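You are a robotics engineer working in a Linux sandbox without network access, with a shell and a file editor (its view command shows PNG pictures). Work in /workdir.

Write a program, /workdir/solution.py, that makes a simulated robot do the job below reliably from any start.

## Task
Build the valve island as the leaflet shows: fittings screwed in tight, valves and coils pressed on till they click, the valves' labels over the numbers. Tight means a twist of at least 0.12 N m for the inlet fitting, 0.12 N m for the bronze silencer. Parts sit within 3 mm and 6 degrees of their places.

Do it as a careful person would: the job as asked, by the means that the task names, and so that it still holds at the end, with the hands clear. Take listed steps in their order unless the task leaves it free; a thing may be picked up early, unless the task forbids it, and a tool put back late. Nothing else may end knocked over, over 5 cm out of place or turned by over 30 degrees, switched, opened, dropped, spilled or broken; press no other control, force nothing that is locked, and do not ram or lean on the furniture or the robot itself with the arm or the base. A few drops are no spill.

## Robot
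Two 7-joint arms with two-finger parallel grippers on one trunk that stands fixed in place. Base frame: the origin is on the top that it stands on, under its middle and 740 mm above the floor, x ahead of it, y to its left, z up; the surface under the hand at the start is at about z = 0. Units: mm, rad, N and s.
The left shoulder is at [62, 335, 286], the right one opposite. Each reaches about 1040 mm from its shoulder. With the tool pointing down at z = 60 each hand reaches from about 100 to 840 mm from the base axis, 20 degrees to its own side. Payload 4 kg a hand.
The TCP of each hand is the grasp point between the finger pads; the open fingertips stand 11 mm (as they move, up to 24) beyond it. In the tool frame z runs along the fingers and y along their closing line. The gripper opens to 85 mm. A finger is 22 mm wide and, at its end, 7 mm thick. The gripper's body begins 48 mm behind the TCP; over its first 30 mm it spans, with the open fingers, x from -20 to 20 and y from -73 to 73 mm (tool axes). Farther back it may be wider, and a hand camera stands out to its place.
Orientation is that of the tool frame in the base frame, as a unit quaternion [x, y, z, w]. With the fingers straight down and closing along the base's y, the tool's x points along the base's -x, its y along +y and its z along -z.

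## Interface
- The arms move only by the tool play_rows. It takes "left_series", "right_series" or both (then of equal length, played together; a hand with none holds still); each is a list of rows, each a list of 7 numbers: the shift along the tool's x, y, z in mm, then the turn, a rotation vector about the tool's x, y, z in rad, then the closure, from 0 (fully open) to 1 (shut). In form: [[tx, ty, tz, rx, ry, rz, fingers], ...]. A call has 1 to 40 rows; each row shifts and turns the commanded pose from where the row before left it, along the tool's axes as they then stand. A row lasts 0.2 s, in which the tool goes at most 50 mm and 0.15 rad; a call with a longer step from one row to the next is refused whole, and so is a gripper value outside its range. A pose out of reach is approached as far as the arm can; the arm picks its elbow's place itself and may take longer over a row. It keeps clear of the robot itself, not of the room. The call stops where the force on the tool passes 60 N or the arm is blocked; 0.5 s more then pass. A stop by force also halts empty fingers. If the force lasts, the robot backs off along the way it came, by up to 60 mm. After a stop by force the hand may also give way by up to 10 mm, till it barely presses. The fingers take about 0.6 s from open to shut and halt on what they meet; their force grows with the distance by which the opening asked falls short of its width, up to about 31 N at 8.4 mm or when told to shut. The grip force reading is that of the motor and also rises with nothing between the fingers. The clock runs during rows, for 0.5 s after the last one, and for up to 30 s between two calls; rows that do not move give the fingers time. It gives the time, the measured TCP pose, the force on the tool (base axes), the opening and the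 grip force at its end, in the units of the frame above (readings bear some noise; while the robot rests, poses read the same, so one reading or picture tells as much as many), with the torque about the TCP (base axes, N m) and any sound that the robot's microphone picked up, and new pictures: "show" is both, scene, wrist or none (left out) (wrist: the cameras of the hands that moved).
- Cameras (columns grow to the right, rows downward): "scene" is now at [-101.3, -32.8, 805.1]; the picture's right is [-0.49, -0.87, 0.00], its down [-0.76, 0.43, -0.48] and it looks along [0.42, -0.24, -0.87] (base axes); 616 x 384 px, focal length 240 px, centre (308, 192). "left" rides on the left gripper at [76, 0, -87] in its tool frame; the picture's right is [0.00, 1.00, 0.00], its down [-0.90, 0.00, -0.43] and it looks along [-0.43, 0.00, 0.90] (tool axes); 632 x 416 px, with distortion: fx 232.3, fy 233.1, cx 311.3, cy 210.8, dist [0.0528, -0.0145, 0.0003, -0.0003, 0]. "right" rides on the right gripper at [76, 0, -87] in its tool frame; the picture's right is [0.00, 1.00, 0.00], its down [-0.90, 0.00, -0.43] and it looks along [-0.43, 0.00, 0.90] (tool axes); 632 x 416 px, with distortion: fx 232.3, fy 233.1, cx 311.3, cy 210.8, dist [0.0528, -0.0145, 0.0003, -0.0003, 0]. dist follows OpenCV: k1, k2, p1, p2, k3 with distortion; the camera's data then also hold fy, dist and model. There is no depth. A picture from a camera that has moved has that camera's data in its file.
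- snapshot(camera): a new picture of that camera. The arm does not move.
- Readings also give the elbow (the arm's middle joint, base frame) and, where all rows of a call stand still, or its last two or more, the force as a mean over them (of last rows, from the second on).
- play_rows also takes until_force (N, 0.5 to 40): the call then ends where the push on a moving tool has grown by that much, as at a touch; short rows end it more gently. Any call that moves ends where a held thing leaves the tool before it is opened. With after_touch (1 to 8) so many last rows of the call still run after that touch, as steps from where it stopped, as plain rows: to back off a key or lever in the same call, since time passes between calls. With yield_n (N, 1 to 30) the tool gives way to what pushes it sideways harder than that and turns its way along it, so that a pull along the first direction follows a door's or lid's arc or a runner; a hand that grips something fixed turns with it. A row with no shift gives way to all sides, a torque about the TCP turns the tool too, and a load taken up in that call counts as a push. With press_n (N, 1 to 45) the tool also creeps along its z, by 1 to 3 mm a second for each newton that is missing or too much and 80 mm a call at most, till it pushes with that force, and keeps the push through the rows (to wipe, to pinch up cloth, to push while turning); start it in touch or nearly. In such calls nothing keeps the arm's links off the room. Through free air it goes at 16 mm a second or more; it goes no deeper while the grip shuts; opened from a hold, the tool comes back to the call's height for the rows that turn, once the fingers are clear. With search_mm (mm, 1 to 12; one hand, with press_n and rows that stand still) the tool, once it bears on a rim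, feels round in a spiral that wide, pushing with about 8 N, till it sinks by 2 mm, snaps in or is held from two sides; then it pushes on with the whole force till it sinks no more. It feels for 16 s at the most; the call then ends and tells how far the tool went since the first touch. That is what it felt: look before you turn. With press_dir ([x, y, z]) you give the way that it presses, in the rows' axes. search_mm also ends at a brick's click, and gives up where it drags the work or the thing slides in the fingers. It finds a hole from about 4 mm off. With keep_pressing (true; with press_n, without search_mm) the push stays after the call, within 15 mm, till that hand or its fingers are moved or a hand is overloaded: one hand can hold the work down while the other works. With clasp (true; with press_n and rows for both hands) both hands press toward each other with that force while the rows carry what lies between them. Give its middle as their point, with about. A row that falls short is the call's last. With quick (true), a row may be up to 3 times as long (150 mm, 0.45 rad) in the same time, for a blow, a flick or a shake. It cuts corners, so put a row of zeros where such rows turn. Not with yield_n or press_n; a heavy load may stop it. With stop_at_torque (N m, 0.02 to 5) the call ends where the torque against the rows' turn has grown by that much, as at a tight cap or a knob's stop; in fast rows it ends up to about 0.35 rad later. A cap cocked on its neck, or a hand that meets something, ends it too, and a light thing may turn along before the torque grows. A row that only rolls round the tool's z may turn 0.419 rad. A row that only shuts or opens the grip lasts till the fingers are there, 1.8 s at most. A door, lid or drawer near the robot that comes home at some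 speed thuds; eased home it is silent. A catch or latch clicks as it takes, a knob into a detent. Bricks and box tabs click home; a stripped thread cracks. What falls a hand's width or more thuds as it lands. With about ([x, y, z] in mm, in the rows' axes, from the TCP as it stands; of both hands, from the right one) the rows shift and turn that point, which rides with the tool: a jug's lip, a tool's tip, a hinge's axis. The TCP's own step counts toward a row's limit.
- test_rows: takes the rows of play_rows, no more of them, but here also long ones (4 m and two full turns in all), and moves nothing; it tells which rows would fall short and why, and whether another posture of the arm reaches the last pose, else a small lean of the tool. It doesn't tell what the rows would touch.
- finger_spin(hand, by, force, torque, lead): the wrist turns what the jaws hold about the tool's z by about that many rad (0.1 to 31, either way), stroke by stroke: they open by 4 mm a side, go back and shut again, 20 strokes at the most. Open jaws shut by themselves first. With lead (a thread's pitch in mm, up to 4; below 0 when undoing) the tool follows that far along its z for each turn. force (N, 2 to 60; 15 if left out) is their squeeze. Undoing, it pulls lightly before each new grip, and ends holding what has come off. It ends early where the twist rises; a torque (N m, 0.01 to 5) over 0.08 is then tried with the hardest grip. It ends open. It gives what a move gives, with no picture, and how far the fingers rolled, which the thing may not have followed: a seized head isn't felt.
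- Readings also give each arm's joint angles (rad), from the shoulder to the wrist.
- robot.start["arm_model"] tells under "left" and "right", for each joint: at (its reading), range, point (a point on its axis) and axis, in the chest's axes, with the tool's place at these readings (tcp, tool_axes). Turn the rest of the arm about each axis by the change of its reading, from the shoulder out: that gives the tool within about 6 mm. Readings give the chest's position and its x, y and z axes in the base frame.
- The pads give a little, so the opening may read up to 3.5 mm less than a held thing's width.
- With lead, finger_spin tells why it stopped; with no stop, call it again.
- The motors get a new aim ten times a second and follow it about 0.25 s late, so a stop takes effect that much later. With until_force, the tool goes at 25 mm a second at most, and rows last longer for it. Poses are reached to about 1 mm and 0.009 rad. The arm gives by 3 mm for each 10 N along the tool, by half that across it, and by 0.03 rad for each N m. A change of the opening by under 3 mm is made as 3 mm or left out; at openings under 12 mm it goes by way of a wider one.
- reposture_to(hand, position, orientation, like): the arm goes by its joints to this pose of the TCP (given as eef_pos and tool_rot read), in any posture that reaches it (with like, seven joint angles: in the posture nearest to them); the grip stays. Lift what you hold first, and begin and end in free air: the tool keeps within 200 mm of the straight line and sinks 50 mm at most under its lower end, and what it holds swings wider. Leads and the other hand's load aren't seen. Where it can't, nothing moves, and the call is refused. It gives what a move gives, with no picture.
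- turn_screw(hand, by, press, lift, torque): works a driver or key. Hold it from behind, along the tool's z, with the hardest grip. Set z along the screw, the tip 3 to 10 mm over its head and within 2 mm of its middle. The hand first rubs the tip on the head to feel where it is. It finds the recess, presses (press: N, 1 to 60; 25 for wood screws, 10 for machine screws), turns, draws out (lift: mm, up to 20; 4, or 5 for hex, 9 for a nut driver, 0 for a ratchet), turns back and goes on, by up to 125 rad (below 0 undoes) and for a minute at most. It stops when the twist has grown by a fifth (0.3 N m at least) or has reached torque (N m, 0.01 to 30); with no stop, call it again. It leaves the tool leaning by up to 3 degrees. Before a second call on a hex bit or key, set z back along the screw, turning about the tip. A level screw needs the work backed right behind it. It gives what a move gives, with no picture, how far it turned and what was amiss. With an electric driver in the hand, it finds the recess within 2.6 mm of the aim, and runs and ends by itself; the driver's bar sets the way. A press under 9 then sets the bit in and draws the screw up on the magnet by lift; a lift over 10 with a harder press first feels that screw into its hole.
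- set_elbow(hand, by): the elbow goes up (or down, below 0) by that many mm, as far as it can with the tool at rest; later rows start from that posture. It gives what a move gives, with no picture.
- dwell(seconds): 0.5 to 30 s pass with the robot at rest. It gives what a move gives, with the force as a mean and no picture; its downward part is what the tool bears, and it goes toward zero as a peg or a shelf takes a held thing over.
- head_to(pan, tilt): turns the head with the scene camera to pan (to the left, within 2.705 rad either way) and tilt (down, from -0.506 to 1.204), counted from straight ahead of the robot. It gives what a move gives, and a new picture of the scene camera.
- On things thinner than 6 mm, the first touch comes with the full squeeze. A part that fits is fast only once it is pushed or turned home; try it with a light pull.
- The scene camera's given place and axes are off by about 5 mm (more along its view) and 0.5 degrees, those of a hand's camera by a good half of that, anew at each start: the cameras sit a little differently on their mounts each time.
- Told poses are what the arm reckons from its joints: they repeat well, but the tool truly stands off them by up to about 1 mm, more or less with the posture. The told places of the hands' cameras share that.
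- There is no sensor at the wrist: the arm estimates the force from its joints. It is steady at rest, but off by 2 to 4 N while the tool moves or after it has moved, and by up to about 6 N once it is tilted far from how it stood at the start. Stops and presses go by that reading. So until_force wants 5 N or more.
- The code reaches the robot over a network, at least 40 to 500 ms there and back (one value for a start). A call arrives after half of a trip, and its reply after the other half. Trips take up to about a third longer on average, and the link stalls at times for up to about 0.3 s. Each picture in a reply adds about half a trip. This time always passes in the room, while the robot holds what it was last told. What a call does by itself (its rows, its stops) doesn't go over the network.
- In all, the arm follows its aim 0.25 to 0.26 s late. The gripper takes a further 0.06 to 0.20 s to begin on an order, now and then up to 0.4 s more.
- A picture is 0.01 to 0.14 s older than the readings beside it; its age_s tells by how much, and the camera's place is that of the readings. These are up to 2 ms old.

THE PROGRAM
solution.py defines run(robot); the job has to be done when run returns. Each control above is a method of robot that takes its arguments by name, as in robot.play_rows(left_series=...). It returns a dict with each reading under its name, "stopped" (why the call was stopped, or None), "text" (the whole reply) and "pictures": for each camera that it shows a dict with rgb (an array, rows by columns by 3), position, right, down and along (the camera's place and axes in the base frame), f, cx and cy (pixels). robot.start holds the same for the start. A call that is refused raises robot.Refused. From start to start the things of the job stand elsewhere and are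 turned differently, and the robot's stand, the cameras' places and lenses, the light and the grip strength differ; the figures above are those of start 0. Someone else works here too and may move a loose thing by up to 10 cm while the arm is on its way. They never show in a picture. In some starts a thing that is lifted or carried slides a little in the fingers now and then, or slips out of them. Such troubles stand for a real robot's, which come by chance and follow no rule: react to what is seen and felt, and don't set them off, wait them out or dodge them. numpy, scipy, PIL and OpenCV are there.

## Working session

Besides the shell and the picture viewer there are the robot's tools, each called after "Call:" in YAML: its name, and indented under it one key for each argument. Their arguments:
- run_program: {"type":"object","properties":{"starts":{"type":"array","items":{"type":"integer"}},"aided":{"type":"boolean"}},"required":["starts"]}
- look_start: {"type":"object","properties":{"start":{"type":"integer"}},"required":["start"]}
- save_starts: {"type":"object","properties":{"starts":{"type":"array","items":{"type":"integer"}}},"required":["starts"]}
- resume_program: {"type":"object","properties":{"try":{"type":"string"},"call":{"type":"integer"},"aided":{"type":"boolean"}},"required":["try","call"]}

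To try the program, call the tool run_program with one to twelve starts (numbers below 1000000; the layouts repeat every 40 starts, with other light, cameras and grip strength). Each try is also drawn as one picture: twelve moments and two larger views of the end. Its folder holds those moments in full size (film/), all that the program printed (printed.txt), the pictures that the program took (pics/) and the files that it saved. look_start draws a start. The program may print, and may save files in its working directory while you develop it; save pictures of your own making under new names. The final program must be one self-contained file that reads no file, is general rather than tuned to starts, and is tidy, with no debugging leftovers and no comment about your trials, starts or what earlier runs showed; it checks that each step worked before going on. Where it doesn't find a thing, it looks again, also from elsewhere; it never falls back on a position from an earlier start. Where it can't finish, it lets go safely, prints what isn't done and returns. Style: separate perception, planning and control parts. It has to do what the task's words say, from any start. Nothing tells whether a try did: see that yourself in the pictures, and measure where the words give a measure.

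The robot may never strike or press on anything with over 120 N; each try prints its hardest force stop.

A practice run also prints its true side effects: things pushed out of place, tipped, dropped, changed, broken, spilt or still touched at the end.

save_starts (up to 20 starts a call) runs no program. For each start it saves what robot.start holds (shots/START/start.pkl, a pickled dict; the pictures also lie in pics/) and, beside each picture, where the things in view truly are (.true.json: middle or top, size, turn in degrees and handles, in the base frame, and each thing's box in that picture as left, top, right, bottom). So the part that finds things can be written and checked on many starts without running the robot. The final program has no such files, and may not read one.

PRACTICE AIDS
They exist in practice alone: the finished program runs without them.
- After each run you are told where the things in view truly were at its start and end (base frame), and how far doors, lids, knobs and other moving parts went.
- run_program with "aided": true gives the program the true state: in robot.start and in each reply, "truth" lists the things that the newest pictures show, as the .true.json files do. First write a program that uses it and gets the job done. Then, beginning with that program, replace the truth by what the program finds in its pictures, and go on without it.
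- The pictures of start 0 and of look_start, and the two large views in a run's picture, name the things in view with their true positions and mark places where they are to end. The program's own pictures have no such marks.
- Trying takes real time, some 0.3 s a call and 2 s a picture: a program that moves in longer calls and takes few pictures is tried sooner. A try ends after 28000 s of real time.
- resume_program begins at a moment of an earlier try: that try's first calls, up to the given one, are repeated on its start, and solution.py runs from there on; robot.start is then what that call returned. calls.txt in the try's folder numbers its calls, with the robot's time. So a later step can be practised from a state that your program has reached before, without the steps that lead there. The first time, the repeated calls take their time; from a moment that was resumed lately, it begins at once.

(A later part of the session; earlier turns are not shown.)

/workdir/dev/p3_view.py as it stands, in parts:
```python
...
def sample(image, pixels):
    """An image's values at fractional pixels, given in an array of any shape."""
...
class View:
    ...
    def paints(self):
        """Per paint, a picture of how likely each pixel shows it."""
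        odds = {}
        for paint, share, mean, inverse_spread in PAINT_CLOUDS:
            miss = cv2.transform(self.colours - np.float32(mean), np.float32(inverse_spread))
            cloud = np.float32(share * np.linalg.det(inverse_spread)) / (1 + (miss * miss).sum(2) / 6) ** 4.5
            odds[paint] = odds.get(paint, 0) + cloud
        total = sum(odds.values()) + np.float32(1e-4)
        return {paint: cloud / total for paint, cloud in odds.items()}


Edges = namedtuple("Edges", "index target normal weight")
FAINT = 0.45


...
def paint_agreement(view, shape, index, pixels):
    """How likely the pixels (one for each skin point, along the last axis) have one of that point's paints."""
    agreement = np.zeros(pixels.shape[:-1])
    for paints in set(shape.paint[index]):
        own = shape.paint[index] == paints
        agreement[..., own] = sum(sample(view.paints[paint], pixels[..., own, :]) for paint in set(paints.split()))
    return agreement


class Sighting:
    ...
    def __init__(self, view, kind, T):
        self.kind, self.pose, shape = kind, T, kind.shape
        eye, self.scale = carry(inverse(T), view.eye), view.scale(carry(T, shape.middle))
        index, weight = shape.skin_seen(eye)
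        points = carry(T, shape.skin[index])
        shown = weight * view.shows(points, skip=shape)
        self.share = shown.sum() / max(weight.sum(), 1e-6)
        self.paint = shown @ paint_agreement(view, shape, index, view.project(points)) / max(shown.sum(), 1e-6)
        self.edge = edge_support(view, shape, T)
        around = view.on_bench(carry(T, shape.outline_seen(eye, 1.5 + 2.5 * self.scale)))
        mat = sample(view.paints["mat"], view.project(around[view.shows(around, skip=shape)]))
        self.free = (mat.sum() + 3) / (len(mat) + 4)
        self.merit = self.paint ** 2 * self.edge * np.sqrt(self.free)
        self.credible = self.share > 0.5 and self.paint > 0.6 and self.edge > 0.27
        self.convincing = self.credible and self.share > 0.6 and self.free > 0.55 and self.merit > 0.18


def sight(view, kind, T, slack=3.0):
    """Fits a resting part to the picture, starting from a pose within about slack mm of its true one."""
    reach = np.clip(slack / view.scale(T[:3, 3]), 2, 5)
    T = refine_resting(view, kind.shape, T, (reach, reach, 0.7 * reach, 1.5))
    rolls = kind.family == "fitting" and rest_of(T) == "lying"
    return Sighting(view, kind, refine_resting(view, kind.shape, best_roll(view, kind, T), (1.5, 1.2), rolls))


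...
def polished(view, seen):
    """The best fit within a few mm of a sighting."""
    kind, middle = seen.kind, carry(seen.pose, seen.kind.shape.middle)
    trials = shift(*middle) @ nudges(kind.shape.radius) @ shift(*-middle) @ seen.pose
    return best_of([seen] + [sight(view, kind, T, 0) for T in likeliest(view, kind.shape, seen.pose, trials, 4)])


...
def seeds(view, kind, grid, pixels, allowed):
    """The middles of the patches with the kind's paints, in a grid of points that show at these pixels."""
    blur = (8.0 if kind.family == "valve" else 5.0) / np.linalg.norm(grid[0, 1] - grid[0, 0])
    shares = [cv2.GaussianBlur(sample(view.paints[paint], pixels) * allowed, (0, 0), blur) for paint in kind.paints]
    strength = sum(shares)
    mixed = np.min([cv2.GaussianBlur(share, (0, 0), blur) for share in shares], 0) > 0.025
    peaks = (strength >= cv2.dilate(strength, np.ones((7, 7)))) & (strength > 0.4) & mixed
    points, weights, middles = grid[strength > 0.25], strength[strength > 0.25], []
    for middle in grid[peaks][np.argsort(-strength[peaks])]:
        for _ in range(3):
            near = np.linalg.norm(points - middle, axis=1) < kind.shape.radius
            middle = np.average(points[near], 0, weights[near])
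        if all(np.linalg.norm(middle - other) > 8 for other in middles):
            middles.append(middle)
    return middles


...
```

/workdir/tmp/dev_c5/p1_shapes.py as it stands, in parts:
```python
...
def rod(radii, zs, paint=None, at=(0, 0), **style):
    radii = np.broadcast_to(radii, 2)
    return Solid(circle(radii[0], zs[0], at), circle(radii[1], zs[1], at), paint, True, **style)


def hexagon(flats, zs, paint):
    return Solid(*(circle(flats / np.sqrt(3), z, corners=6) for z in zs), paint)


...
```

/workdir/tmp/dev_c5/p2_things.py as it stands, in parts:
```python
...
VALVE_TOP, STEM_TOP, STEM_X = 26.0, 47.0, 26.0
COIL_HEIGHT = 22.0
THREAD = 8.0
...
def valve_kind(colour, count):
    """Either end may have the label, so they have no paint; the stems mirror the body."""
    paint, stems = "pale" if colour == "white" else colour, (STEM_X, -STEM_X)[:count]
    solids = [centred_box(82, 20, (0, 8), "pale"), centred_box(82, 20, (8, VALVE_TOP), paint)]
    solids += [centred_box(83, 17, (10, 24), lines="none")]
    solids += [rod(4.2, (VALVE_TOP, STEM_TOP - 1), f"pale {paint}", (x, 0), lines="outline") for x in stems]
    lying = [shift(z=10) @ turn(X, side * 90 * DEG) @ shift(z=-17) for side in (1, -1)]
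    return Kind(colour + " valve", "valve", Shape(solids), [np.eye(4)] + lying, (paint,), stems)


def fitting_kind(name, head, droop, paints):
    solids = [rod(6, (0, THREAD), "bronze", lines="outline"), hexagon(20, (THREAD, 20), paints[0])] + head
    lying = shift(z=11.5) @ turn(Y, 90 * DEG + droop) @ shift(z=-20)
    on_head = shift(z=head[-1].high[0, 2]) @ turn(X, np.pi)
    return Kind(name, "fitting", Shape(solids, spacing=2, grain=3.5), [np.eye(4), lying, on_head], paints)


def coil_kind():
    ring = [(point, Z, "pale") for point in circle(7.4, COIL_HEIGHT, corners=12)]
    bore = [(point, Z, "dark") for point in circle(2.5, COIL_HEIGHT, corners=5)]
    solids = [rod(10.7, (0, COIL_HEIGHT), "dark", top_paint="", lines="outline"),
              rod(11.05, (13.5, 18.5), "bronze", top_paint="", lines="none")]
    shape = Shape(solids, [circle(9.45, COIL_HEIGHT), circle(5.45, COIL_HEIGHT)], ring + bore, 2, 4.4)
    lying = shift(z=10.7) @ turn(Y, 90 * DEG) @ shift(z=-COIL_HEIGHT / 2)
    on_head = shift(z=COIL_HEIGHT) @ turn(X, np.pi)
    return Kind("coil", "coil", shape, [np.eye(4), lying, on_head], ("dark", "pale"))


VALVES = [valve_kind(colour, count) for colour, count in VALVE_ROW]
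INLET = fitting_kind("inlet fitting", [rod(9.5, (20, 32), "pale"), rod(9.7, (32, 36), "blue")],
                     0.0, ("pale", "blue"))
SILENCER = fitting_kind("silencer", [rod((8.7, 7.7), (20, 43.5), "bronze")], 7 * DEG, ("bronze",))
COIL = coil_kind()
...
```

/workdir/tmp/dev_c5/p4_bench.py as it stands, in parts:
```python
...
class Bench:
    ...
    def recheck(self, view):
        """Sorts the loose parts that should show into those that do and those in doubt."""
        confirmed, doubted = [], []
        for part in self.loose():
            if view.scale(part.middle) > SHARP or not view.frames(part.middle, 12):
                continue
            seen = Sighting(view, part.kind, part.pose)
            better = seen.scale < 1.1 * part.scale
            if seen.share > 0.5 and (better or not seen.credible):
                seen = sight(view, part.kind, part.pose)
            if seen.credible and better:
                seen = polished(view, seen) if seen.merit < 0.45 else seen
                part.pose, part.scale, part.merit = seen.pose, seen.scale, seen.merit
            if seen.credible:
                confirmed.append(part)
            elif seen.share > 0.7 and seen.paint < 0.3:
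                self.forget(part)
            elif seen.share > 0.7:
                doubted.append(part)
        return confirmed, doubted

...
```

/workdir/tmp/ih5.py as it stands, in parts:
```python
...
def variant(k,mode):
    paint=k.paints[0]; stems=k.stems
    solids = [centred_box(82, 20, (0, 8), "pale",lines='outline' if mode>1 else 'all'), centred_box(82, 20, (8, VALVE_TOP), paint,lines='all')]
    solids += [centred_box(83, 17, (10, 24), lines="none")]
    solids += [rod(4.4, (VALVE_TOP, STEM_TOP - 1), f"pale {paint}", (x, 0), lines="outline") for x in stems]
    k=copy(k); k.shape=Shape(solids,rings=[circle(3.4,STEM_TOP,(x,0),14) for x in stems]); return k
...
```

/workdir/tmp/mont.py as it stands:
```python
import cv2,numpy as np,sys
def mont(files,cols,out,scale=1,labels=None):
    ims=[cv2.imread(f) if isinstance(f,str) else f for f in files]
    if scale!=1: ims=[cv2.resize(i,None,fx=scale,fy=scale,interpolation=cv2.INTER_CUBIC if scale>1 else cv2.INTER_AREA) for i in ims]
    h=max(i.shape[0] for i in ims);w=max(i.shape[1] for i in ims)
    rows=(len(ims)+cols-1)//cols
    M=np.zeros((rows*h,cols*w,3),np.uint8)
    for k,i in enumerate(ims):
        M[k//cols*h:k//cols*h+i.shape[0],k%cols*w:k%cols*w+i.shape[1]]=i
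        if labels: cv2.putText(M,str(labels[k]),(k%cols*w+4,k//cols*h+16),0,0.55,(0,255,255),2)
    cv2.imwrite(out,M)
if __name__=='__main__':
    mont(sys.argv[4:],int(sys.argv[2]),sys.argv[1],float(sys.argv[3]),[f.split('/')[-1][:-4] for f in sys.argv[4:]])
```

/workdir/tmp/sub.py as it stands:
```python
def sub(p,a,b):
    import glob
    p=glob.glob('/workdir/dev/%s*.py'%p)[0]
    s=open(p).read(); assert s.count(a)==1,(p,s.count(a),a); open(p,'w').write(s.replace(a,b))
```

```bash
cd /workdir; cat dev/p7*.py
```

```text
# ======================================================================================
# The job
# ======================================================================================

class Pilot:
    """Gets the arms about, one at a time."""

    def __init__(self, rig, bench):
        self.rig, self.bench, self.busy = rig, bench, None

    def planner(self):
        return Planner(self.rig.arms, self.bench, {hand: self.rig.joints(hand) for hand in HANDS}, self.busy)

    def drive(self, trip):
        """Makes a trip, with more room if the robot refuses the way, and with less if there is none."""
        for margin in (MARGIN, 50, 100, LEAST_MARGIN):
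            route = self.planner().route(trip, margin)
            if route:
                with suppress(Refusal):
                    return self.rig.follow(trip.hand, route, trip.tool)
        raise Setback(f"no way was found for the {trip.hand} arm")

    def park(self, hand):
        self.drive(self.planner().parking(hand))

    def travel(self, trip):
        if self.busy not in (None, trip.hand):
            self.park(self.busy)
        self.busy = trip.hand
        self.drive(trip)


class Scout:
    """Takes pictures where they are wanted and keeps the bench up to date."""

    def __init__(self, rig, bench, pilot):
        self.rig, self.bench, self.pilot, self.scene_mat = rig, bench, pilot, None
        self.cameras = {hand: HandCamera() for hand in HANDS}
        for hand in HANDS:
            self.cameras[hand].learn(rig.state["pictures"][hand], rig.width(hand))

    def robot_outline(self, looking=None):
        """The robot's shapes, but for the hand that is looking."""
        return self.bench.robot_body + [link for hand, arm in self.rig.arms.items() for link
                                        in arm.outline(self.rig.joints(hand), 12)[:3 if hand == looking else None]]

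    def scene_view(self, picture):
        view = View(picture, told_camera(picture), self.robot_outline(), self.bench.things(), self.scene_mat)
        self.scene_mat = view.mat
        self.bench.carve(view)
        return view

    def glance(self):
        """Sees from the head whether anything big has been moved."""
        self.scene_view(self.rig.picture("scene"))

    def hand_view(self, hand):
        """A new picture from a hand, and that hand's pose as it was taken."""
        picture, camera, width = self.rig.picture(hand), self.cameras[hand], self.rig.width(hand)
        camera.learn(picture, width)
        tool = told_camera(picture) @ inverse(HAND_CAMERA)
        tool[:3, 3] = self.rig.tool(hand)[:3, 3]
        robot = [(hand_outline(round(width)), tool)] + self.robot_outline(hand)
        view = View(picture, tool @ camera.place, robot, self.bench.things(), camera.mat)
        camera.mat = view.mat
        return view, tool

    def view_after(self, trip):
        if not trip:
            raise Setback("no place was found to look from")
        self.pilot.travel(trip)
        self.rig.grip(trip.hand, FULL_OPENING)
        return self.hand_view(trip.hand)[0]

    def look(self, target, far, **wishes):
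        return self.view_after(self.pilot.planner().look(target, far, **wishes))

    def find_manifold(self):
        """Clears the head's view, finds the manifold roughly from there and exactly from a hand."""
        bench = self.bench
        self.scene_view(self.rig.state["pictures"]["scene"])
        for hand in HANDS:
            self.pilot.park(hand)
        self.pilot.busy = "right"
        for pan in (self.rig.state["head pan, tilt"][0], 0.0, 0.6, -0.6):
            rough, score = find_block(self.scene_view(self.rig.turn_head(pan)), MANIFOLD, (300, 0), 550)
            if score < 0.4:
                continue
            bench.manifold, target, sides = rough, carry(rough, DECK * Z), []
            self.scene_view(self.rig.turn_head(bearing(target + 300 * X)))
            for _ in range(3):
                view = self.look(target, 250, shun=sides)
                sides.append(unit(view.eye - target))
                fitted, support = fit_block(view, MANIFOLD, find_block(view, MANIFOLD, target, 30)[0])
                if support > 0.45:
                    bench.manifold = fitted
                    return bench.absorb(view)
            bench.manifold = None
        raise Setback("the manifold was not found")

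    def scan(self, area, far, done):
        """Looks at an area of the bench, from the manifold outward, until done or all of it is seen."""
        bench, wanted, failures = self.bench, far / 182, 0
        nearness = np.exp(-np.linalg.norm(CELLS - bench.manifold[:3, 3], axis=-1) / 250)
        for _ in range(30):
            unseen = np.float32(area() & (bench.sharpness > wanted))
            if done() or unseen.sum() < 4 or failures > 5:
                return
            worth = cv2.GaussianBlur(unseen, (0, 0), 0.025 * far) * unseen * nearness
            target = CELLS[np.unravel_index(worth.argmax(), MAP_SIZE)]
            try:
                bench.absorb(self.look(target + 10 * Z, far))
            except Setback:
                failures += 1
            bench.sharpness[around(target, 50) & (bench.sharpness > wanted)] = wanted

    def survey(self):
        """Looks wherever something unknown lies, until the rack and all the parts are known."""
        bench = self.bench

        def done():
            return bench.rack is not None and not bench.missing() and not bench.unsure()

        for area, far in ((bench.sighted_strays, 300), (bench.sighted_strays, 200), (bench.unexplained, 300)):
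            self.scan(area, far, done)

    def search(self, kind):
        """Looks for a loose part of a kind: first where something unknown lies, then everywhere."""
        bench = self.bench
        for _ in range(2):
            for area, far in ((bench.sighted_strays, 300), (bench.unexplained, 300), (bench.strays, 200),
                              (bench.searched_area, 300), (bench.searched_area, 200)):
                self.scan(area, far, lambda: bench.loose(kind))
            if bench.loose(kind):
                return
            bench.sharpness[:] = np.inf
            self.glance()
        raise Stuck(f"no {kind.name} was found")

    def read_label(self, part):
        """Looks at whichever end of a valve is easier to see."""
        planner = self.pilot.planner()
        trips = [planner.look(carry(part.pose, (41 * end, 0, 17)), 170, facing=end * part.pose[:3, 0])
                 for end in (-1, 1)]
        part.label_looks += 1
        self.bench.absorb(self.view_after(min(filter(None, trips), default=None,
                                              key=lambda trip: planner.effort(trip.hand, trip.posture))))


ENTRY = {"valve": PIN_HEIGHT, "coil": STEM_TOP - VALVE_TOP, "fitting": THREAD}
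PRESS_FORCES = (32, 43)
TORQUE, PITCH = 0.2, 1.5
ATTEMPTS = 24


class Fitter:
    """Takes parts, carries them, and puts them down or fastens them."""

    def __init__(self, rig, bench, pilot, scout):
        self.rig, self.bench, self.pilot, self.scout = rig, bench, pilot, scout

    def holds(self, part):
        return abs(self.rig.width(part.hand) - part.grasp.width) < 3.5

    def check_hold(self, part):
        if not self.holds(part):
            raise Setback(f"the {part.kind.name} is not between the fingers")

    def take(self, part, transfer):
        """Picks a part up after a last look at it."""
        hand, grasp, rig, bench = transfer.hand, transfer.grasp, self.rig, self.bench
        planned, opening = grasp_frame(part.kind, part.pose) @ grasp.tool, grasp.width + grasp.gap
        rig.grip(hand, opening)
        self.pilot.travel(Trip(hand, planned @ shift(z=-HOVER), transfer.pick_postures[1], hand_points(opening), None))
        part.scale = np.inf
        if part not in bench.absorb(self.scout.hand_view(hand)[0]):
            bench.forget(part)
            raise Setback(f"the {part.kind.name} is not where it was")
        frame = grasp_frame(part.kind, part.pose)
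        tool = frame @ grasp.tool
        if (distance(tool, planned) > 15 or angle_between(tool, planned) > 0.3
                or not self.pilot.planner().admits(part, hand, grasp, frame, transfer.pick_postures, grasp.gap)):
            raise Setback(f"the {part.kind.name} wants another grasp")
        rig.glide(hand, tool @ shift(z=-48))
        if rig.feel(hand, tool) > 3:
            raise Setback(f"the fingers met something by the {part.kind.name}")
        rig.grip(hand, 0)
        offset = carry(inverse(tool), rig.tool(hand)[:3, 3]) * (1, 0, 1)
        part.hand, part.grasp = hand, grasp._replace(tool=grasp.tool @ shift(*offset))
        self.check_hold(part)
        bench.lift(part)
        rig.glide(hand, raised(tool, HOVER), 20)

    def deliver(self, part, stages):
        """Carries the held part as far through the stages as can be, and puts it there."""
        hand, kind = part.hand, part.kind
        for _ in range(4):
            transfer = self.pilot.planner().delivery(part, stages)
            if not transfer:
                break
            self.pilot.travel(Trip(hand, raised(transfer.place @ part.grasp.tool, HOVER), transfer.put_postures[2],
                                   load_points(kind, part.grasp), part))
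            self.check_hold(part)
            part.pose = self.rig.tool(hand) @ inverse(part.grasp.tool)
            view, tool = self.scout.hand_view(hand)
            part.pose = tool @ locate_in_hand(view, kind, tool, inverse(part.grasp.tool))
            turned = part.read_label(view)
            part.grasp = regrasped(part, tool)
            self.bench.absorb(view)
            transfer = transfer._replace(grasp=part.grasp, place=self.exact_place(view, transfer))
            if not turned and (part.grasp.fits or not transfer.seat) and self.pilot.planner().has_room(part, transfer):
                return self.put(part, transfer.place, transfer.seat)
        raise Setback(f"no place was found for the {kind.name}")

    def exact_place(self, view, transfer):
        bench = self.bench
        if transfer.seat:
            return locate_seat(view, bench, MANIFOLD) @ inverse(bench.manifold) @ transfer.place
        if in_rack(transfer.place):
            return locate_seat(view, bench, RACK) @ inverse(bench.rack) @ transfer.place
        return transfer.place

    def put(self, part, place, seat):
        """Lowers the held part to a place, fastens it if that is its seat, lets go and looks."""
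        hand, rig, kind = part.hand, self.rig, part.kind
        tool = place @ part.grasp.tool
        entry = ENTRY[kind.family] if seat or in_rack(place) else 0.0
        rig.glide(hand, raised(tool, HOVER - 12))
        rig.glide(hand, raised(tool, entry + 14), 15)
        rig.sounds.clear()
        gap = rig.feel(hand, raised(tool, -2)) - 2
        self.check_hold(part)
        if entry and kind.family != "valve" and gap > entry - 2.5:
            rig.press(hand, 10, search=4)
            if rig.height(hand) - tool[2, 3] > entry - 1.5:
                raise Setback(f"the {kind.name} did not go in")
        if seat and (self.screw_in(part, place) if kind.family == "fitting" else self.press_on(part, tool)):
            part.seat, place = seat, self.bench.manifold @ seat.place
        self.let_go(part, place)
        view = self.scout.hand_view(hand)[0]
        if part.seat and Sighting(view, kind, place).paint < 0.3:
            part.seat = None
        if part not in self.bench.absorb(view) and not part.seat:
            raise Setback(f"the {kind.name} does not sit as it was put")

    def press_on(self, part, tool):
        """Presses the held part home until it clicks."""
        rig = self.rig
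        for force in PRESS_FORCES:
            on_rim = rig.height(part.hand) - tool[2, 3] > ENTRY[part.kind.family] - 2.5
            rig.press(part.hand, force, search=4 if on_rim else None)
            if rig.clicked():
                return True
            self.check_hold(part)
        raise Setback(f"the {part.kind.name} did not click")

    def screw_in(self, part, place):
        """Centres the hand on the fitting that it has put in its port and turns it; returns whether it is tight."""
        hand, rig, tool = part.hand, self.rig, self.rig.tool(part.hand)
        foot, axis = carry(tool, inverse(part.grasp.tool)[:3, 3]), place[:3, 2]
        rig.grip(hand, part.grasp.width + NARROW_GAP)
        rig.glide(hand, aim(-axis, tool[:3, 0], foot + axis * (HEXAGON_GRIP + finger_reach(part.grasp.width))), 4)
        return any(rig.spin(hand, TORQUE, PITCH) for _ in range(4))

    def let_go(self, part, place):
        hand, rig = part.hand, self.rig
        rig.grip(hand, max(rig.width(hand), part.grasp.width + NARROW_GAP))
        part.hand, part.pose, part.scale = None, place, np.inf
        rig.glide(hand, rig.aims[hand] @ shift(z=-HOVER), 22)

    def recover(self):
        """After a setback: gets the hand clear, and looks where a part has left it."""
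        rig, hand, part = self.rig, self.pilot.busy, self.bench.held()
        if part and self.holds(part):
            rig.slide(hand, raised(rig.aims[hand], max(130 - rig.height(hand), 0)), 20)
            return
        if part:
            part.hand, part.pose = None, rig.tool(hand)
            self.bench.forget(part)
        if rig.closures[hand] == 1:
            rig.grip(hand, rig.width(hand) + WIDE_GAP)
        if rig.height(hand) < 100:
            rig.slide(hand, rig.aims[hand] @ shift(z=-50), 20)
        self.bench.absorb(self.scout.hand_view(hand)[0])

    def put_away(self):
        """Sets a part that is still held down on the bench, or failing that on what is under it."""
        part = self.bench.held()
        if part:
            with suppress(Setback):
                self.deliver(part, self.pilot.planner().stages(part, None))
        if part and part.hand:
            self.rig.feel(part.hand, raised(self.rig.aims[part.hand], -self.rig.height(part.hand)))
            self.let_go(part, self.rig.tool(part.hand) @ inverse(part.grasp.tool))


class Job:
    """Looks, plans and moves in turn until every seat has its part."""

    def __init__(self, robot):
        self.rig = Rig(robot)
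        self.bench = Bench([(MAST, np.eye(4))] + [(COLUMN, shift(*arm.foot)) for arm in self.rig.arms.values()])
        self.pilot = Pilot(self.rig, self.bench)
        self.scout = Scout(self.rig, self.bench, self.pilot)
        self.fitter = Fitter(self.rig, self.bench, self.pilot, self.scout)

    def move(self, part, stages, transfer):
        try:
            self.fitter.take(part, transfer)
            self.fitter.deliver(part, stages)
        except Setback:
            part.failures[transfer.hand, id(transfer.grasp)] += 1
            raise

    def advance(self, seat):
        """Brings a part a step nearer to a seat, or makes room for that."""
        bench, held = self.bench, self.bench.held()
        if held:
            held.failures["delivery"] += 1
            again = held.kind is seat.kind and held.failures["delivery"] % 2
            return self.fitter.deliver(held, self.pilot.planner().stages(held, seat if again else None))
        self.scout.glance()
        if not bench.loose(seat.kind):
            self.scout.search(seat.kind)
        planner, tool = self.pilot.planner(), self.rig.tool(self.pilot.busy)
        parts = sorted(bench.loose(seat.kind), key=lambda part: (
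            part.failures.total() // 2, rest_of(part.pose) != "upright", distance(part.pose, tool)))
        for part in parts:
            stages = planner.stages(part, seat)
            transfer = planner.transfer(part, stages)
            if transfer and transfer.seat and part.label < 0.9 and part.label_looks < 2:
                return self.scout.read_label(part)
            if transfer:
                return self.move(part, stages, transfer)
        errand = next(filter(None, map(planner.clearing, parts)), None)
        if errand:
            return self.move(*errand)
        bench.absorb(self.scout.look(parts[0].middle, 200))
        raise Setback(f"no {seat.kind.name} can be brought to its seat")

    def fill(self, seat):
        for _ in range(ATTEMPTS):
            try:
                self.advance(seat)
            except Setback as setback:
                print("Setback:", setback)
                with suppress(Setback):
                    self.fitter.recover()
            if self.bench.is_filled(seat):
                return print(f"The {seat.name} is fitted.")
        raise Stuck(f"too many setbacks with the {seat.name}")

    def build(self):
        self.scout.find_manifold()
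        self.scout.survey()
        for seat in SEATS:
            self.fill(seat)

    def finish(self):
        """Leaves the hands empty and clear of the work."""
        with suppress(Setback):
            self.fitter.put_away()
        with suppress(Setback):
            self.pilot.park(self.pilot.busy or "right")


def run(robot):
    job = Job(robot)
    try:
        job.build()
    except (Setback, Stuck) as reason:
        print("Gave up:", reason)
    job.finish()
    undone = [seat.name for seat in SEATS if not job.bench.is_filled(seat)]
    print("Not done: " + ", ".join(undone) if undone else "The valve island is built.")
```

```bash
cd /workdir; cat tmp/lib.py tmp/ih.py tmp/ih3.py tmp/sub.py tmp/ds.py; ls runs
```

```text
import glob,os
for _f in sorted(glob.glob('/workdir/dev/p[0-9]*.py')):
    exec(compile(open(_f).read(),_f,'exec'))
import pickle
from mont import mont
def L(f): return pickle.load(open(f,'rb'))
def gam(i,g=0.6): return (255*(np.clip(i,0,255)/255.)**g).astype(np.uint8)
def toolpose(last,h): return pose(Rotation.from_quat(last[h+'_tool_rot']).as_matrix(),last[h+'_eef_pos'])
def overlay(view,items,zoom=4,crop=None,pad=12,g=0.7):
    pts=[]
    for shape,T in items:
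        i=shape.edges_seen(carry(inverse(T),view.eye)); P=carry(T,shape.edge[i]); P=P[view.shows(P,skip=shape)]; pts.append(view.project(P))
    allp=np.vstack(pts) if pts else np.zeros((0,2))
    if crop is None:
        if len(allp)==0: crop=(0,0,*view.size)
        else:
            a=np.maximum(allp.min(0)-pad,0).astype(int); b=np.minimum(allp.max(0)+pad,view.size).astype(int); crop=(*a,*b)
    im=gam(view.rgb[crop[1]:crop[3],crop[0]:crop[2],::-1],g)
    if zoom>20: zoom=zoom/max(im.shape[:2])
    im=cv2.resize(im,None,fx=zoom,fy=zoom,interpolation=cv2.INTER_CUBIC)
    for p in allp:
        q=np.round((p-crop[:2]+0.5)*zoom-0.5).astype(int)
        if 0<=q[0]<im.shape[1] and 0<=q[1]<im.shape[0]: im[q[1]:q[1]+1+(zoom>1.9),q[0]:q[0]+1+(zoom>1.9)]=(255,0,255)
    return im
np.set_printoptions(precision=2,suppress=True,linewidth=170)
def ortho(view,T,xs,ys,z,res):
    # picture: up = +x, right = -y of frame T
    a=np.arange(xs[1],xs[0],-res); b=np.arange(ys[1],ys[0],-res)
    A,B=np.meshgrid(a,b,indexing='ij'); P=carry(T,np.dstack([A,B,np.full(A.shape,z)]))
    m=view.project(P).astype(np.float32)
    return cv2.remap(view.rgb,m,None,cv2.INTER_LINEAR)[...,::-1].astype(np.uint8).copy()
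def truth(s):
    import json
    th={}
    for c in ['scene','left','right']:
        for t in json.load(open(f'/workdir/shots/{s}/pics/000_{c}.true.json'))['things']: th[(t['name'],tuple(t['centre']))]=t
    return list(th.values())
def V(f):
    d=L(f); d['pic']['rgb']=cv2.imdecode(d['pic']['rgb'],1); return d
def arms_of(s):
    st=L(f'/workdir/shots/{s%40}/start.pkl'); chest=pose(np.array(st["chest axes"]).T, st["chest position"])
    return {h:Arm(st['arm_model'][h],chest) for h in HANDS}
import sys,re; sys.path.insert(0,'/workdir/tmp')
from ds import *
def cases(pat):
    for f in sorted(glob.glob('runs/%s*/log.txt'%pat)):
        Ls=open(f).read().split('\n')
        for i,l in enumerate(Ls):
            if 'in hand' in l and ' view ' in Ls[i-1]:
                yield os.path.dirname(f),int(Ls[i-1].split()[0]),l
def load(run,n):
    s=int(run.split('start')[1]); arms=arms_of(s); d=V(run+'/v%04d.pkl'%n); b=bench_of(d,arms); p=b.held(); v=mkview(d,arms,b.things())
    return d,v,p.kind,inverse(d['grasp'][0])
if __name__=='__main__':
    rows=[]
    for run,n,l in cases('021'):
        x=[float(a) for a in re.findall(r'-?\d+\.\d*',l)]
        if abs(x[2])>2.5 or abs(x[4])>0 or x[7]<0.4: rows.append((run,n,x))
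    for run,n,x in rows:
        d=L(run+'/v%04d.pkl'%n); name=[p[0] for p in d['parts'] if p[3]][0]
        print(run[-2:],n,name[:9],d['grasp'][1],x[0],x[2],x[4],x[6:])
import sys; sys.path.insert(0,'/workdir/tmp')
from ih import *
def lean(v,d):
    w=round(d['width']); v=copy(v); v.robot=[(Shape(fingers(w,[(11, (0, 7), (0, 37.5)), (7, (7, 13), (7, 26)), (14, (4, 22), (26, 44))])+PALM,spacing=1000),d['tool'])]; v.things=[]; return v
def vshape(stems,r=4.5):
    solids = [centred_box(82, 20, (0, 8), "pale"), centred_box(82, 20, (8, VALVE_TOP), 'red')]
    solids += [rod(r, (VALVE_TOP, STEM_TOP - 1.2), None, (x, 0), lines="outline") for x in stems]
    return Shape(solids,rings=[circle(r-1.2,STEM_TOP,(x,0),12) for x in stems],spacing=2)
if __name__=='__main__':
    ims=[]
    for s,n in [(61,270),(62,403),(65,315),(58,405),(62,424),(61,281)]:
        d,v,k,held=load('runs/021_start%d'%s,n); v=lean(v,d); sh=vshape(k.stems); mid=carry(held,k.shape.middle); R=[]
        for st in product((-6,-3,0,3,6),(-8,-4,0,4,8),(-6,0,6)):
            st=np.array([st[0],0,st[1],0,st[2]*DEG,0])
            T=refine([(v,sh,np.eye(4))],lambda x: d['tool']@shift(*mid)@twist(st+x)@shift(*-mid)@held,(2.5,.5,2.5,.01,.06,.01),(5,3,2,1.5,1.2))
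            M=inverse(d['tool'])@T@inverse(held); R.append((edge_support(v,sh,T),carry(M,mid)-mid,rotation_between(np.eye(4),M)/DEG,T))
        R.sort(key=lambda r:-r[0]); print(s,n,'unmoved %.2f'%edge_support(v,sh,d['tool']@held)); last=[]
        for r in R:
            if all(np.abs(r[1]-q).max()>1 for q in last) and len(last)<3: print('   %.2f'%r[0],r[1],r[2]); last.append(r[1])
        ims+=[overlay(v,[(sh,R[0][3])],zoom=2.8,crop=(271,140,351,350))]
    mont(ims,6,'tmp/o.png',1.0)
def sub(p,a,b):
    import glob
    p=glob.glob('/workdir/dev/%s*.py'%p)[0]
    s=open(p).read(); assert s.count(a)==1,(p,s.count(a),a); open(p,'w').write(s.replace(a,b))
import sys,time; sys.path.insert(0,'/workdir/tmp')
from lib import *
KIND={k.name:k for k in NEEDED}; KIND['solenoid coil']=COIL; KIND['bronze silencer']=SILENCER
def body_of(arms): return [(MAST,np.eye(4))]+[(COLUMN,shift(*a.foot)) for a in arms.values()]
def mkview(d,arms,things=()):
    bl=[(hand_outline(round(d['width'])),d['tool'])]+body_of(arms)+[l for h,a in arms.items() for l in a.outline(d['joints'][h],12)[:3]]
    return View(d['pic'],d['camera'],bl,things,d['mat'])
def build(run):
    s=int(run.split('start')[1]); arms=arms_of(s); fs=sorted(glob.glob(run+'/v*.pkl')); ds=[V(f) for f in fs]
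    M=ds[-1]['manifold']; vs=[mkview(d,arms,[(MANIFOLD,M)]) for d in ds]
    things={}
    for k,d in enumerate(ds):
        for t in d['truth']:
            if t['name'] in KIND: things.setdefault((t['name'],tuple(t['centre'])),[t,[]])[1].append(k)
    out=[]
    for (name,c),(t,ks) in things.items():
        kind=KIND[name]; c=np.array(c); 
        moved=NEEDED[kind]==1 and sum(n==name for n,_ in things)>1
        cand=[k for k in (ks if moved else range(len(ds))) if vs[k].shows(c[None])[0] and vs[k].frames(c,25)]
        cand=sorted(cand,key=lambda k: vs[k].scale(c))[:3]
        if not cand: continue
        best=(0,None)
        for resting in kind.rests:
            if kind is COIL and resting is not kind.rests[0]: continue
            if kind.family=='valve' and (rest_of(resting)=='upright')!=(c[2]>15): continue
            if kind.family=='fitting' and rest_of(resting)!='lying': continue
            for yaw in ([0] if kind is COIL else np.arange(36)*10*DEG):
              for roll in ([0,20,40] if kind.family=='fitting' else [0]):
                T=turn(Z,yaw)@resting@turn(Z,roll*DEG); T=shift(*((c-carry(T,kind.shape.middle))*(1,1,0)))@T
                sc=sum(edge_support(vs[k],kind.shape,T) for k in cand[:1])
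                T=refine([(vs[k],kind.shape,np.eye(4)) for k in cand[:2]],lambda v: shift(*(c+(*v[:2],0)))@turn(Z,v[2])@shift(*-c)@T,(1.5,1.5,0.1),(4,2.5,1.5))
                sc=np.mean([edge_support(vs[k],kind.shape,T) for k in cand])
                if sc>best[0]: best=(sc,T)
        out.append(dict(name=kind.name,c=c,T=best[1],sup=best[0],views=ks if moved else None,yaw=t['yaw']))
    return dict(run=run,s=s,fs=fs,M=M,things=out)
if __name__=='__main__':
    from multiprocessing import Pool
    cv2.setNumThreads(1)
    R=Pool(2).map(build,sorted(glob.glob('runs/017*')))
    pickle.dump(R,open('tmp/ds.pkl','wb'))
    for r in R: print(r['s'],len(r['things']),' '.join('%s:%.2f/%.1f'%(t['name'][:2],t['sup'],np.linalg.norm((carry(t['T'],KIND[t['name']].shape.middle)-t['c'])[:2])) for t in r['things']))
def bench_of(d,arms):
    b=Bench(body_of(arms)); b.manifold=d['manifold']; b.rack=d['rack']; b.ceiling=d['ceiling'].astype(np.float32); b.bare=d['bare'].copy(); b.sharpness=d['sharp'].astype(float)
    if 'seen' in d: b.seen=d['seen'].copy()
    SE={s.name:s for s in SEATS}
    for name,T,seat,hand,label,scale in d['parts']:
        p=Part(type('S',(),dict(kind=KIND[name],pose=T,scale=scale,merit=1))); p.seat=SE.get(seat); p.hand=hand; p.label=label; b.parts.append(p)
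    return b
def mapimg(H,z=3,top=300):
    im=cv2.applyColorMap(np.uint8(255*np.sqrt(np.clip(H/top,0,1)))[::-1,::-1],cv2.COLORMAP_TURBO); return cv2.resize(im,(220*z,140*z),interpolation=cv2.INTER_NEAREST)
def dump_bench(b):
    return dict(manifold=b.manifold,rack=b.rack,ceiling=b.ceiling.astype(np.uint16),bare=b.bare,seen=b.seen,sharp=b.sharpness.astype(np.float16),parts=[(p.kind.name,p.pose,p.seat and p.seat.name,p.hand,p.label,p.scale) for p in b.parts])
002_start1
004_start3
005_start3
006_start3
007_start3
008_start3
009_start0
009_start1
009_start2
009_start3
009_start4
009_start5
010_start3
011_start3
012_start3
013_start3
014_start3
015_start3
016_start2
016_start3
017_start40
017_start41
017_start44
017_start45
017_start47
017_start52
017_start53
017_start54
017_start55
017_start66
018_start42
018_start43
019_start1002
019_start1003
019_start1006
019_start2008
019_start2009
019_start4010
019_start4011
019_start4016
020_start2008
021_start57
021_start58
021_start59
021_start60
021_start61
021_start62
021_start63
021_start64
021_start65
021_start67
022_start1002
023_start1002
024_start1002
025_start1002
```

```bash
cd /workdir; cat dev/e6.py; cat runs/025_start1002/printed.txt | cut -c1-220 | head -70; cat tmp/nw2.py
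```

```text
np.set_printoptions(precision=1,suppress=True,linewidth=200)
def run(robot):
    rig=Rig.__new__(Rig); rig.robot,rig.state,rig.sounds=robot,robot.start,[]
    h='right'; rig.aims={h:rig.tool(h)}; rig.closures={h:1.0}
    T0=aim(-Z,-X,(265.1,64.7,68.9))
    def rep(tag):
        D=rig.tool(h); F=rig.state[h+'_contact_force']; s=' %s %.1f,%.1f:%.1f'%(tag,*(D[:3,3]-T0[:3,3]))+' F%.0f,%.0f'%(F[1],F[2])+('!' if rig.clicked() else ''); rig.sounds.clear(); return s
    for dx,dy in ((-1,1.7),(1,2.5),(-3,-1),(-1,-1.5),(0,2),(0,-2.5),(0,3.2),(2,1.5)):
        T=shift(dx,dy)@T0
        rig.slide(h,raised(T,25),15); rig.slide(h,raised(T,14),4)
        rig.feel(h,raised(T,-2.5)); o='%s,%s'%(dx,dy)+rep('T')
        rig.stay(h,6,press_n=26); o+=rep('P'); at=0
        for y in (1.5,-1.5,3,-3,4.5,-4.5):
            if '!' in o: break
            n=int(abs(y-at)/.75); rows=[[0,(y-at)/n,0,0,0,0,1]]*n+[[0]*6+[1]]*2; at=y
            rig.call('play_rows',right_series=rows,press_n=26); o+=rep('W%.1f'%y)
        rig.stay(h,5,press_n=3); o+=rep('e')
        rig.aims[h]=rig.tool(h)
        rig.slide(h,raised(rig.aims[h],20),1); o+=' w%.1f'%rig.width(h)
        print(o,rig.state['stopped'] or '')
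        if rig.width(h)<17: break
-1,1.7 T -0.4,2.0:6.3 F1,1 P -0.4,2.1:5.9 F-6,25 W1.5 -0.4,2.3:5.8 F-8,26 W-1.5 -0.5,1.7:5.7 F-4,24 W3.0 -0.3,2.1:5.6 F-9,25 W-3.0 -0.5,1.5:5.4 F-1,24 W4.5 -0.4,2.2:5.2 F-10,25 W-4.5 -0.3,0.6:4.6 F-0,25 e -0.3,0.4:4.6 F6
1,2.5 T 0.1,-0.3:6.1 F-0,2 P 0.0,0.7:0.2 F-5,26! e 0.0,0.6:0.2 F2,2 w19.9 
-3,-1 T -2.5,-2.4:7.3 F-0,1 P -2.3,-2.4:7.1 F-7,26 W1.5 -2.2,-2.2:7.1 F-8,24 W-1.5 -2.2,-2.5:7.0 F-4,24 W3.0 -0.6,1.0:4.3 F-5,20 W-3.0 -0.9,0.1:-0.2 F1,26! e -0.9,0.0:-0.2 F8,2 w19.9 
-1,-1.5 T -0.5,-0.8:6.4 F-1,1 P -0.6,0.3:-0.1 F-3,26! e -0.6,0.1:0.0 F4,3 w19.9 
0,2 T -0.5,1.2:5.6 F-0,1 P -0.7,1.5:5.0 F-5,25 W1.5 -0.7,1.8:4.8 F-7,26 W-1.5 -0.8,1.3:4.8 F-3,25 W3.0 -0.7,1.7:4.6 F-8,25 W-3.0 -0.8,-0.3:-0.4 F0,17! e -0.8,-0.3:-0.4 F4,1 w19.9 
0,-2.5 T 0.8,-4.5:6.9 F0,0 P 0.7,-4.3:6.8 F-5,25 W1.5 0.8,-4.0:6.8 F-8,24 W-1.5 0.8,-4.3:6.7 F-4,24 W3.0 0.7,-3.8:6.6 F-9,24 W-3.0 0.9,-4.4:6.4 F-1,25 W4.5 0.1,1.0:2.1 F-5,16 W-4.5 0.1,0.0:-1.1 F7,26! e 0.2,-0.8:-1.4 F11
0,3.2 T 0.1,2.6:5.7 F-0,-1 P 0.3,2.0:4.1 F-8,24 W1.5 0.3,2.1:4.0 F-9,25 W-1.5 0.3,1.8:4.0 F-5,25 W3.0 0.3,2.4:3.8 F-12,26 W-3.0 0.3,1.6:3.8 F-4,25 W4.5 0.3,2.4:3.6 F-14,25 W-4.5 0.3,1.3:3.7 F-3,24 e 0.3,0.9:4.0 F3,2 w19.
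2,1.5 T 0.3,-0.7:4.8 F1,1 P 0.6,0.1:-1.3 F-4,25! e 0.5,0.1:-1.3 F2,3 w19.9 
import sys,re; sys.path.insert(0,'/workdir/tmp')
from ds import *
for s,n,name,pos in [(57,216,'red valve',(444,-34)),(57,831,'coil',(96,-264)),(57,861,'coil',(385,-4)),(58,69,'inlet fitting',(438,-221)),(58,92,'inlet fitting',(430,-218)),(58,567,'yellow valve',(263,-201)),(58,770,'coil',(436,0)),(61,46,'inlet fitting',(376,-362)),(67,30,'inlet fitting',(256,-276)),(61,263,'white valve',(404,249)),(62,397,'blue valve',(222,340)),(65,309,'red valve',(447,67))]:
    run='runs/021_start%d'%s; arms=arms_of(s); d=V(run+'/v%04d.pkl'%n); b=bench_of(d,arms); p=min(b.loose(KIND[name]),key=lambda p: np.linalg.norm(p.pose[:2,3]-pos)); v=mkview(d,arms,b.things())
    t=time.time(); c=polished(v,Sighting(v,p.kind,p.pose)); t=time.time()-t; sh=p.kind.shape
    print(s,n,name,(inverse(p.pose)@c.pose)[:3,3].round(1),'%.2f %.2f %.2f t%.2f'%(c.paint,c.edge,c.free,t))
    if c.paint<.75:
        i,w=sh.skin_seen(carry(inverse(c.pose),v.eye)); px=v.project(carry(c.pose,sh.skin[i]))
        for key in sorted(set(zip(sh.piece[i],sh.paint[i],sh.facing[i,2].round()))):
            m=(sh.piece[i]==key[0])&(sh.paint[i]==key[1])&(sh.facing[i,2].round()==key[2]); a={k:sample(im,px[m]).mean() for k,im in v.paints.items()}
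            print('     ',int(key[0]),key[1],int(key[2]),'w%.2f'%(w[m].sum()/w.sum()),{k:round(float(x),2) for k,x in a.items() if x>.1})
```

```bash
cd /workdir; cp -r dev tmp/dev_c6; cat > tmp/ed1.py <<'EOF'
import sys; sys.path.insert(0,'tmp')
from sub import sub
# paints
sub('p2','''    ring = [(point, Z, "pale") for point''','''    ring = [(point, Z, "pale mat") for point''')
sub('p2','''    solids = [rod(10.7, (0, COIL_HEIGHT), "dark", top_paint="", lines="outline"),
              rod(11.05, (13.5, 18.5), "bronze", top_paint="", lines="none")]''','''    solids = [rod(10.7, (0, COIL_HEIGHT), "dark slate", top_paint="", lines="outline"),
              rod(11.05, (13.5, 18.5), "bronze pale", top_paint="", lines="none")]''')
sub('p2','''on_head], ("dark", "pale"))''','''on_head], ("dark", "pale bronze"))''')
sub('p2','''def fitting_kind(name, head, droop, paints):
    solids = [rod(6, (0, THREAD), "bronze", lines="outline"), hexagon(20, (THREAD, 20), paints[0])] + head''','''def fitting_kind(name, nut_paint, head, droop, paints):
    solids = [rod(6, (0, THREAD), "bronze", lines="outline"), hexagon(20, (THREAD, 20), nut_paint)] + head''')
sub('p2','''fitting_kind("inlet fitting", [rod''','''fitting_kind("inlet fitting", "pale slate", [rod''')
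sub('p2','''fitting_kind("silencer", [rod''','''fitting_kind("silencer", "bronze", [rod''')
sub('p2','''    solids += [rod(4.2, (VALVE_TOP, STEM_TOP - 1)''','''    solids += [rod(4.4, (VALVE_TOP, STEM_TOP - 1)''')
sub('p3','''        return {paint: cloud / total for paint, cloud in odds.items()}
''','''        return {paint: cloud / total for paint, cloud in odds.items()}

    def likelihood(self, paints, pixels):
        """How likely each pixel shows one of these paints, given as words."""
        return sum(sample(self.paints[paint], pixels) for paint in set(paints.split()))
''')
sub('p3','''        agreement[..., own] = sum(sample(view.paints[paint], pixels[..., own, :]) for paint in set(paints.split()))''','''        agreement[..., own] = view.likelihood(paints, pixels[..., own, :])''')
sub('p3','''cv2.GaussianBlur(sample(view.paints[paint], pixels) * allowed, (0, 0), blur) for paint in kind.paints]''','''cv2.GaussianBlur(view.likelihood(paints, pixels) * allowed, (0, 0), blur) for paints in kind.paints]''')
sub('p3','''        self.credible = self.share > 0.5 and self.paint > 0.6 and self.edge > 0.27
''','''        self.credible = self.share > 0.5 and (self.paint > 0.6 and self.edge > 0.27 or self.merit > 0.16 < self.edge - 0.5)
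''')
sub('p4','''            better = seen.scale < 1.1 * part.scale
            if seen.share > 0.5 and (better or not seen.credible):
                seen = sight(view, part.kind, part.pose)
            if seen.credible and better:
                seen = polished(view, seen) if seen.merit < 0.45 else seen
                part.pose, part.scale, part.merit = seen.pose, seen.scale, seen.merit
''','''            if seen.share > 0.5 and (seen.scale < 1.1 * part.scale or not seen.credible):
                seen = sight(view, part.kind, part.pose)
                seen = polished(view, seen) if seen.merit < 0.6 else seen
                if seen.credible:
                    part.pose, part.scale, part.merit = seen.pose, seen.scale, seen.merit
''')
EOF
python3 tmp/ed1.py; sed -i 's/self.credible = self.share > 0.5 and (self.paint > 0.6 and self.edge > 0.27 or self.merit > 0.16 < self.edge - 0.5)/self.credible = self.share > 0.5 and (self.paint > 0.6 and self.edge > 0.27 or self.paint > 0.4 and self.edge > 0.7)/' dev/p3_view.py; export OMP_NUM_THREADS=1; python3 tmp/nw2.py; ls tmp/b1[0-4].py; head -30 tmp/b12.py
```

```text
57 216 red valve [-0.3  3.   0. ] 0.88 0.64 0.87 t0.59
57 831 coil [2.1 1.7 0. ] 0.86 0.86 0.93 t0.42
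57 861 coil [ 0.   0.1 -0.4] 0.78 0.86 0.96 t0.41
58 69 inlet fitting [10.2 -0.4  0. ] 0.74 0.44 0.45 t0.55
      1 pale slate 0 w0.17 {'pale': 0.21, 'dark': 0.2, 'slate': 0.45}
      1 pale slate 1 w0.10 {'pale': 0.54, 'dark': 0.17}
      2 pale 0 w0.20 {'pale': 0.92}
      3 blue 0 w0.04 {'pale': 0.61, 'slate': 0.11, 'blue': 0.13}
      3 blue 1 w0.49 {'pale': 0.2, 'blue': 0.76}
58 92 inlet fitting [-3.1  2.6  0. ] 0.80 0.75 0.85 t0.46
58 567 yellow valve [-2.7 -3.4  0. ] 0.85 0.82 0.87 t0.43
58 770 coil [-0.3  5.1  0. ] 0.93 0.82 0.93 t0.41
61 46 inlet fitting [ 5.  -2.1  0. ] 0.81 0.72 0.73 t0.36
67 30 inlet fitting [ 2.  0. -8.] 0.80 0.66 0.90 t0.39
61 263 white valve [ 0.8 -2.8  0. ] 0.95 0.66 0.85 t0.43
62 397 blue valve [-0.4 -2.6  0. ] 0.92 0.48 0.83 t0.47
65 309 red valve [-1.  -2.8  0. ] 0.95 0.52 0.65 t0.47
tmp/b10.py
tmp/b11.py
tmp/b12.py
tmp/b13.py
tmp/b14.py
import sys; sys.path.insert(0,'/workdir/tmp')
from ds import *
d=V('runs/016_start3/v0262.pkl'); arms=arms_of(3); b=bench_of(d,arms); pl=Planner(arms,b,d['joints'],'left')
room=pl.room('left'); q=d['joints']['left']; print(q); pts=hand_points(85.0,25); arm=arms['left']
print('lifts',[h for h,_ in room.lifts(q,pts)],'goal',[h for h,_ in room.lifts(arm.parked(q),pts)])
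T,P,_=arm.forward(q); print(T[0][:3,3],P[0])
P=carry(T[0],pts); bad=P[P[:,2]<=map_values(room.wide,P)]; print(len(bad),bad[:5],room.links_clear(q[None]))
mont([mapimg(b.ceiling),mapimg(b.clutter())],2,'tmp/o.png')
print(arm.limits.T)
d=V('runs/016_start3/v0137.pkl'); b=bench_of(d,arms); print(d['joints']['right'])
```

```bash
cd /workdir; grep -l "ds.pkl" tmp/*.py; for f in $(grep -l "absorb" tmp/*.py); do echo "== $f"; cat $f | cut -c1-260; done | head -80
```

```text
tmp/b11.py
tmp/b14.py
tmp/b4.py
tmp/b5.py
tmp/b6.py
tmp/b8.py
tmp/c1.py
tmp/c4.py
tmp/ds.py
== tmp/b14.py
import sys; sys.path.insert(0,'/workdir/tmp')
from ds import *
import json
R=L('tmp/ds.pkl')
def scene(run):
    f=sorted(glob.glob(run+'/pics/*_scene.json'))[-1]; j=json.load(open(f)); j['rgb']=cv2.imread(f[:-4]+'png')[...,::-1]; return j
def one(r):
    arms=arms_of(r['s']); b=Bench(body_of(arms)); t0=time.process_time(); o=''
    pic=scene(r['run']); d=V(r['fs'][0])
    b.carve(View(pic,told_camera(pic),b.robot_body[1:]+[l for h,a in arms.items() for l in a.outline(a.parked(d['joints'][h]))]))
    b.manifold=r['M']; ims=[mapimg(b.obstacles(),2)]
    for k,f in enumerate(r['fs']):
        v=mkview(V(f),arms); b.absorb(v); o+='%d%s%s '%(len(b.parts),'' if b.rack is not None else 'r','U'*int(b.upset)); b.upset=False
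    ims.append(mapimg(b.obstacles(),2)); bad=[]
    for p in b.parts:
        e=min([(np.linalg.norm((p.middle-t['c'])[:2]),p.pose[:3,2]@t['T'][:3,2]) for t in r['things'] if t['name']==p.kind.name],default=(99,0))
        if (e[0]>2.5 or e[1]<0.98) and not (p.kind is SILENCER and e[0]>20): bad.append((p.kind.name,p.middle.round().tolist(),round(e[0],1),round(e[1],2),round(p.merit,2)))
    print(r['s'],o,'cpu %.0f'%(time.process_time()-t0),[k.name for k in b.missing()],bad,[round(float(p.label),1) for p in b.parts if p.kind.stems],flush=True)
    return ims,b
from multiprocessing import Pool
cv2.setNumThreads(1)
def two(r): return one(r)[0]
if __name__=='__main__':
    A=Pool(2).map(two,R); mont([i[20:230] for a in A[:9] for i in a],4,'tmp/o.png',0.85)
== tmp/c1.py
import sys; sys.path.insert(0,'/workdir/tmp')
from ds import *
import json
R=L('tmp/ds.pkl')
def scene(run):
    f=sorted(glob.glob(run+'/pics/*_scene.json'))[-1]; j=json.load(open(f)); j['rgb']=cv2.imread(f[:-4]+'png')[...,::-1]; return j
def one(r):
    arms=arms_of(r['s']); b=Bench(body_of(arms))
    pic=scene(r['run']); d=V(r['fs'][0])
    b.carve(View(pic,told_camera(pic),[l for h,a in arms.items() for l in a.outline(a.parked(d['joints'][h]))]))
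    b.manifold=r['M']
    for k,f in enumerate(r['fs']): b.absorb(mkview(V(f),arms))
    return r['s'],dump_bench(b)
from multiprocessing import Pool
cv2.setNumThreads(1)
pickle.dump(dict(Pool(2).map(one,R)),open('tmp/benches.pkl','wb'))
== tmp/ih4.py
import sys; sys.path.insert(0,'/workdir/tmp')
from ih import *
ims=[]
for s,n in [(61,270),(62,403),(65,315)]:
    run='runs/021_start%d'%s; fs=sorted(glob.glob(run+'/v*.pkl')); i=fs.index(run+'/v%04d.pkl'%n); arms=arms_of(s)
    d1=L(fs[i]); name,T=[(p[0],p[1]) for p in d1['parts'] if p[3]][0]; k=KIND[name]
    d=V(fs[i-1]); b=bench_of(d,arms); p=[p for p in b.parts if p.kind is k][0]; T0=p.pose.copy(); v=mkview(d,arms,b.things()); p.scale=np.inf; b.absorb(v)
    print(fs[i-1],T0[:3,3],p.pose[:3,3],p.merit)
    ims+=[overlay(v,[(k.shape,P)],zoom=4,crop=(276,120,346,290)) for P in (T0,p.pose)]
mont(ims,6,'tmp/o.png',0.8)
== tmp/ih5.py
import sys; sys.path.insert(0,'/workdir/tmp')
from ih import *
def variant(k,mode):
    paint=k.paints[0]; stems=k.stems
    solids = [centred_box(82, 20, (0, 8), "pale",lines='outline' if mode>1 else 'all'), centred_box(82, 20, (8, VALVE_TOP), paint,lines='all')]
    solids += [centred_box(83, 17, (10, 24), lines="none")]
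    solids += [rod(4.4, (VALVE_TOP, STEM_TOP - 1), f"pale {paint}", (x, 0), lines="outline") for x in stems]
    k=copy(k); k.shape=Shape(solids,rings=[circle(3.4,STEM_TOP,(x,0),14) for x in stems]); return k
for s,n in [(61,263),(62,397),(65,309)]:
    run='runs/021_start%d'%s; fs=sorted(glob.glob(run+'/v*.pkl')); i=fs.index(run+'/v%04d.pkl'%n); arms=arms_of(s)
    d1=L(fs[i+1]); name,T=[(p[0],p[1]) for p in d1['parts'] if p[3]][0]; k=KIND[name]
    d=V(fs[i]); b=bench_of(d,arms); p=[p for p in b.parts if p.kind is k][0]; T0=p.pose.copy(); v=mkview(d,arms,b.things()); p.scale=np.inf; b.absorb(v); v.things=[]
    for kk in (k,variant(k,1),variant(k,2)):
        print(s,' '.join('%.2f/%.2f'%(x.paint,x.edge) for x in [Sighting(v,kk,p.pose@shift(dx)) for dx in range(-1,9)]))
        print('    ',[round((inverse(p.pose)@sight(v,kk,p.pose@shift(dx)).pose)[0,3],1) for dx in range(-1,9)], 'from T0',(inverse(p.pose)@polished(v,sight(v,kk,T0)).pose)[0,3])
```

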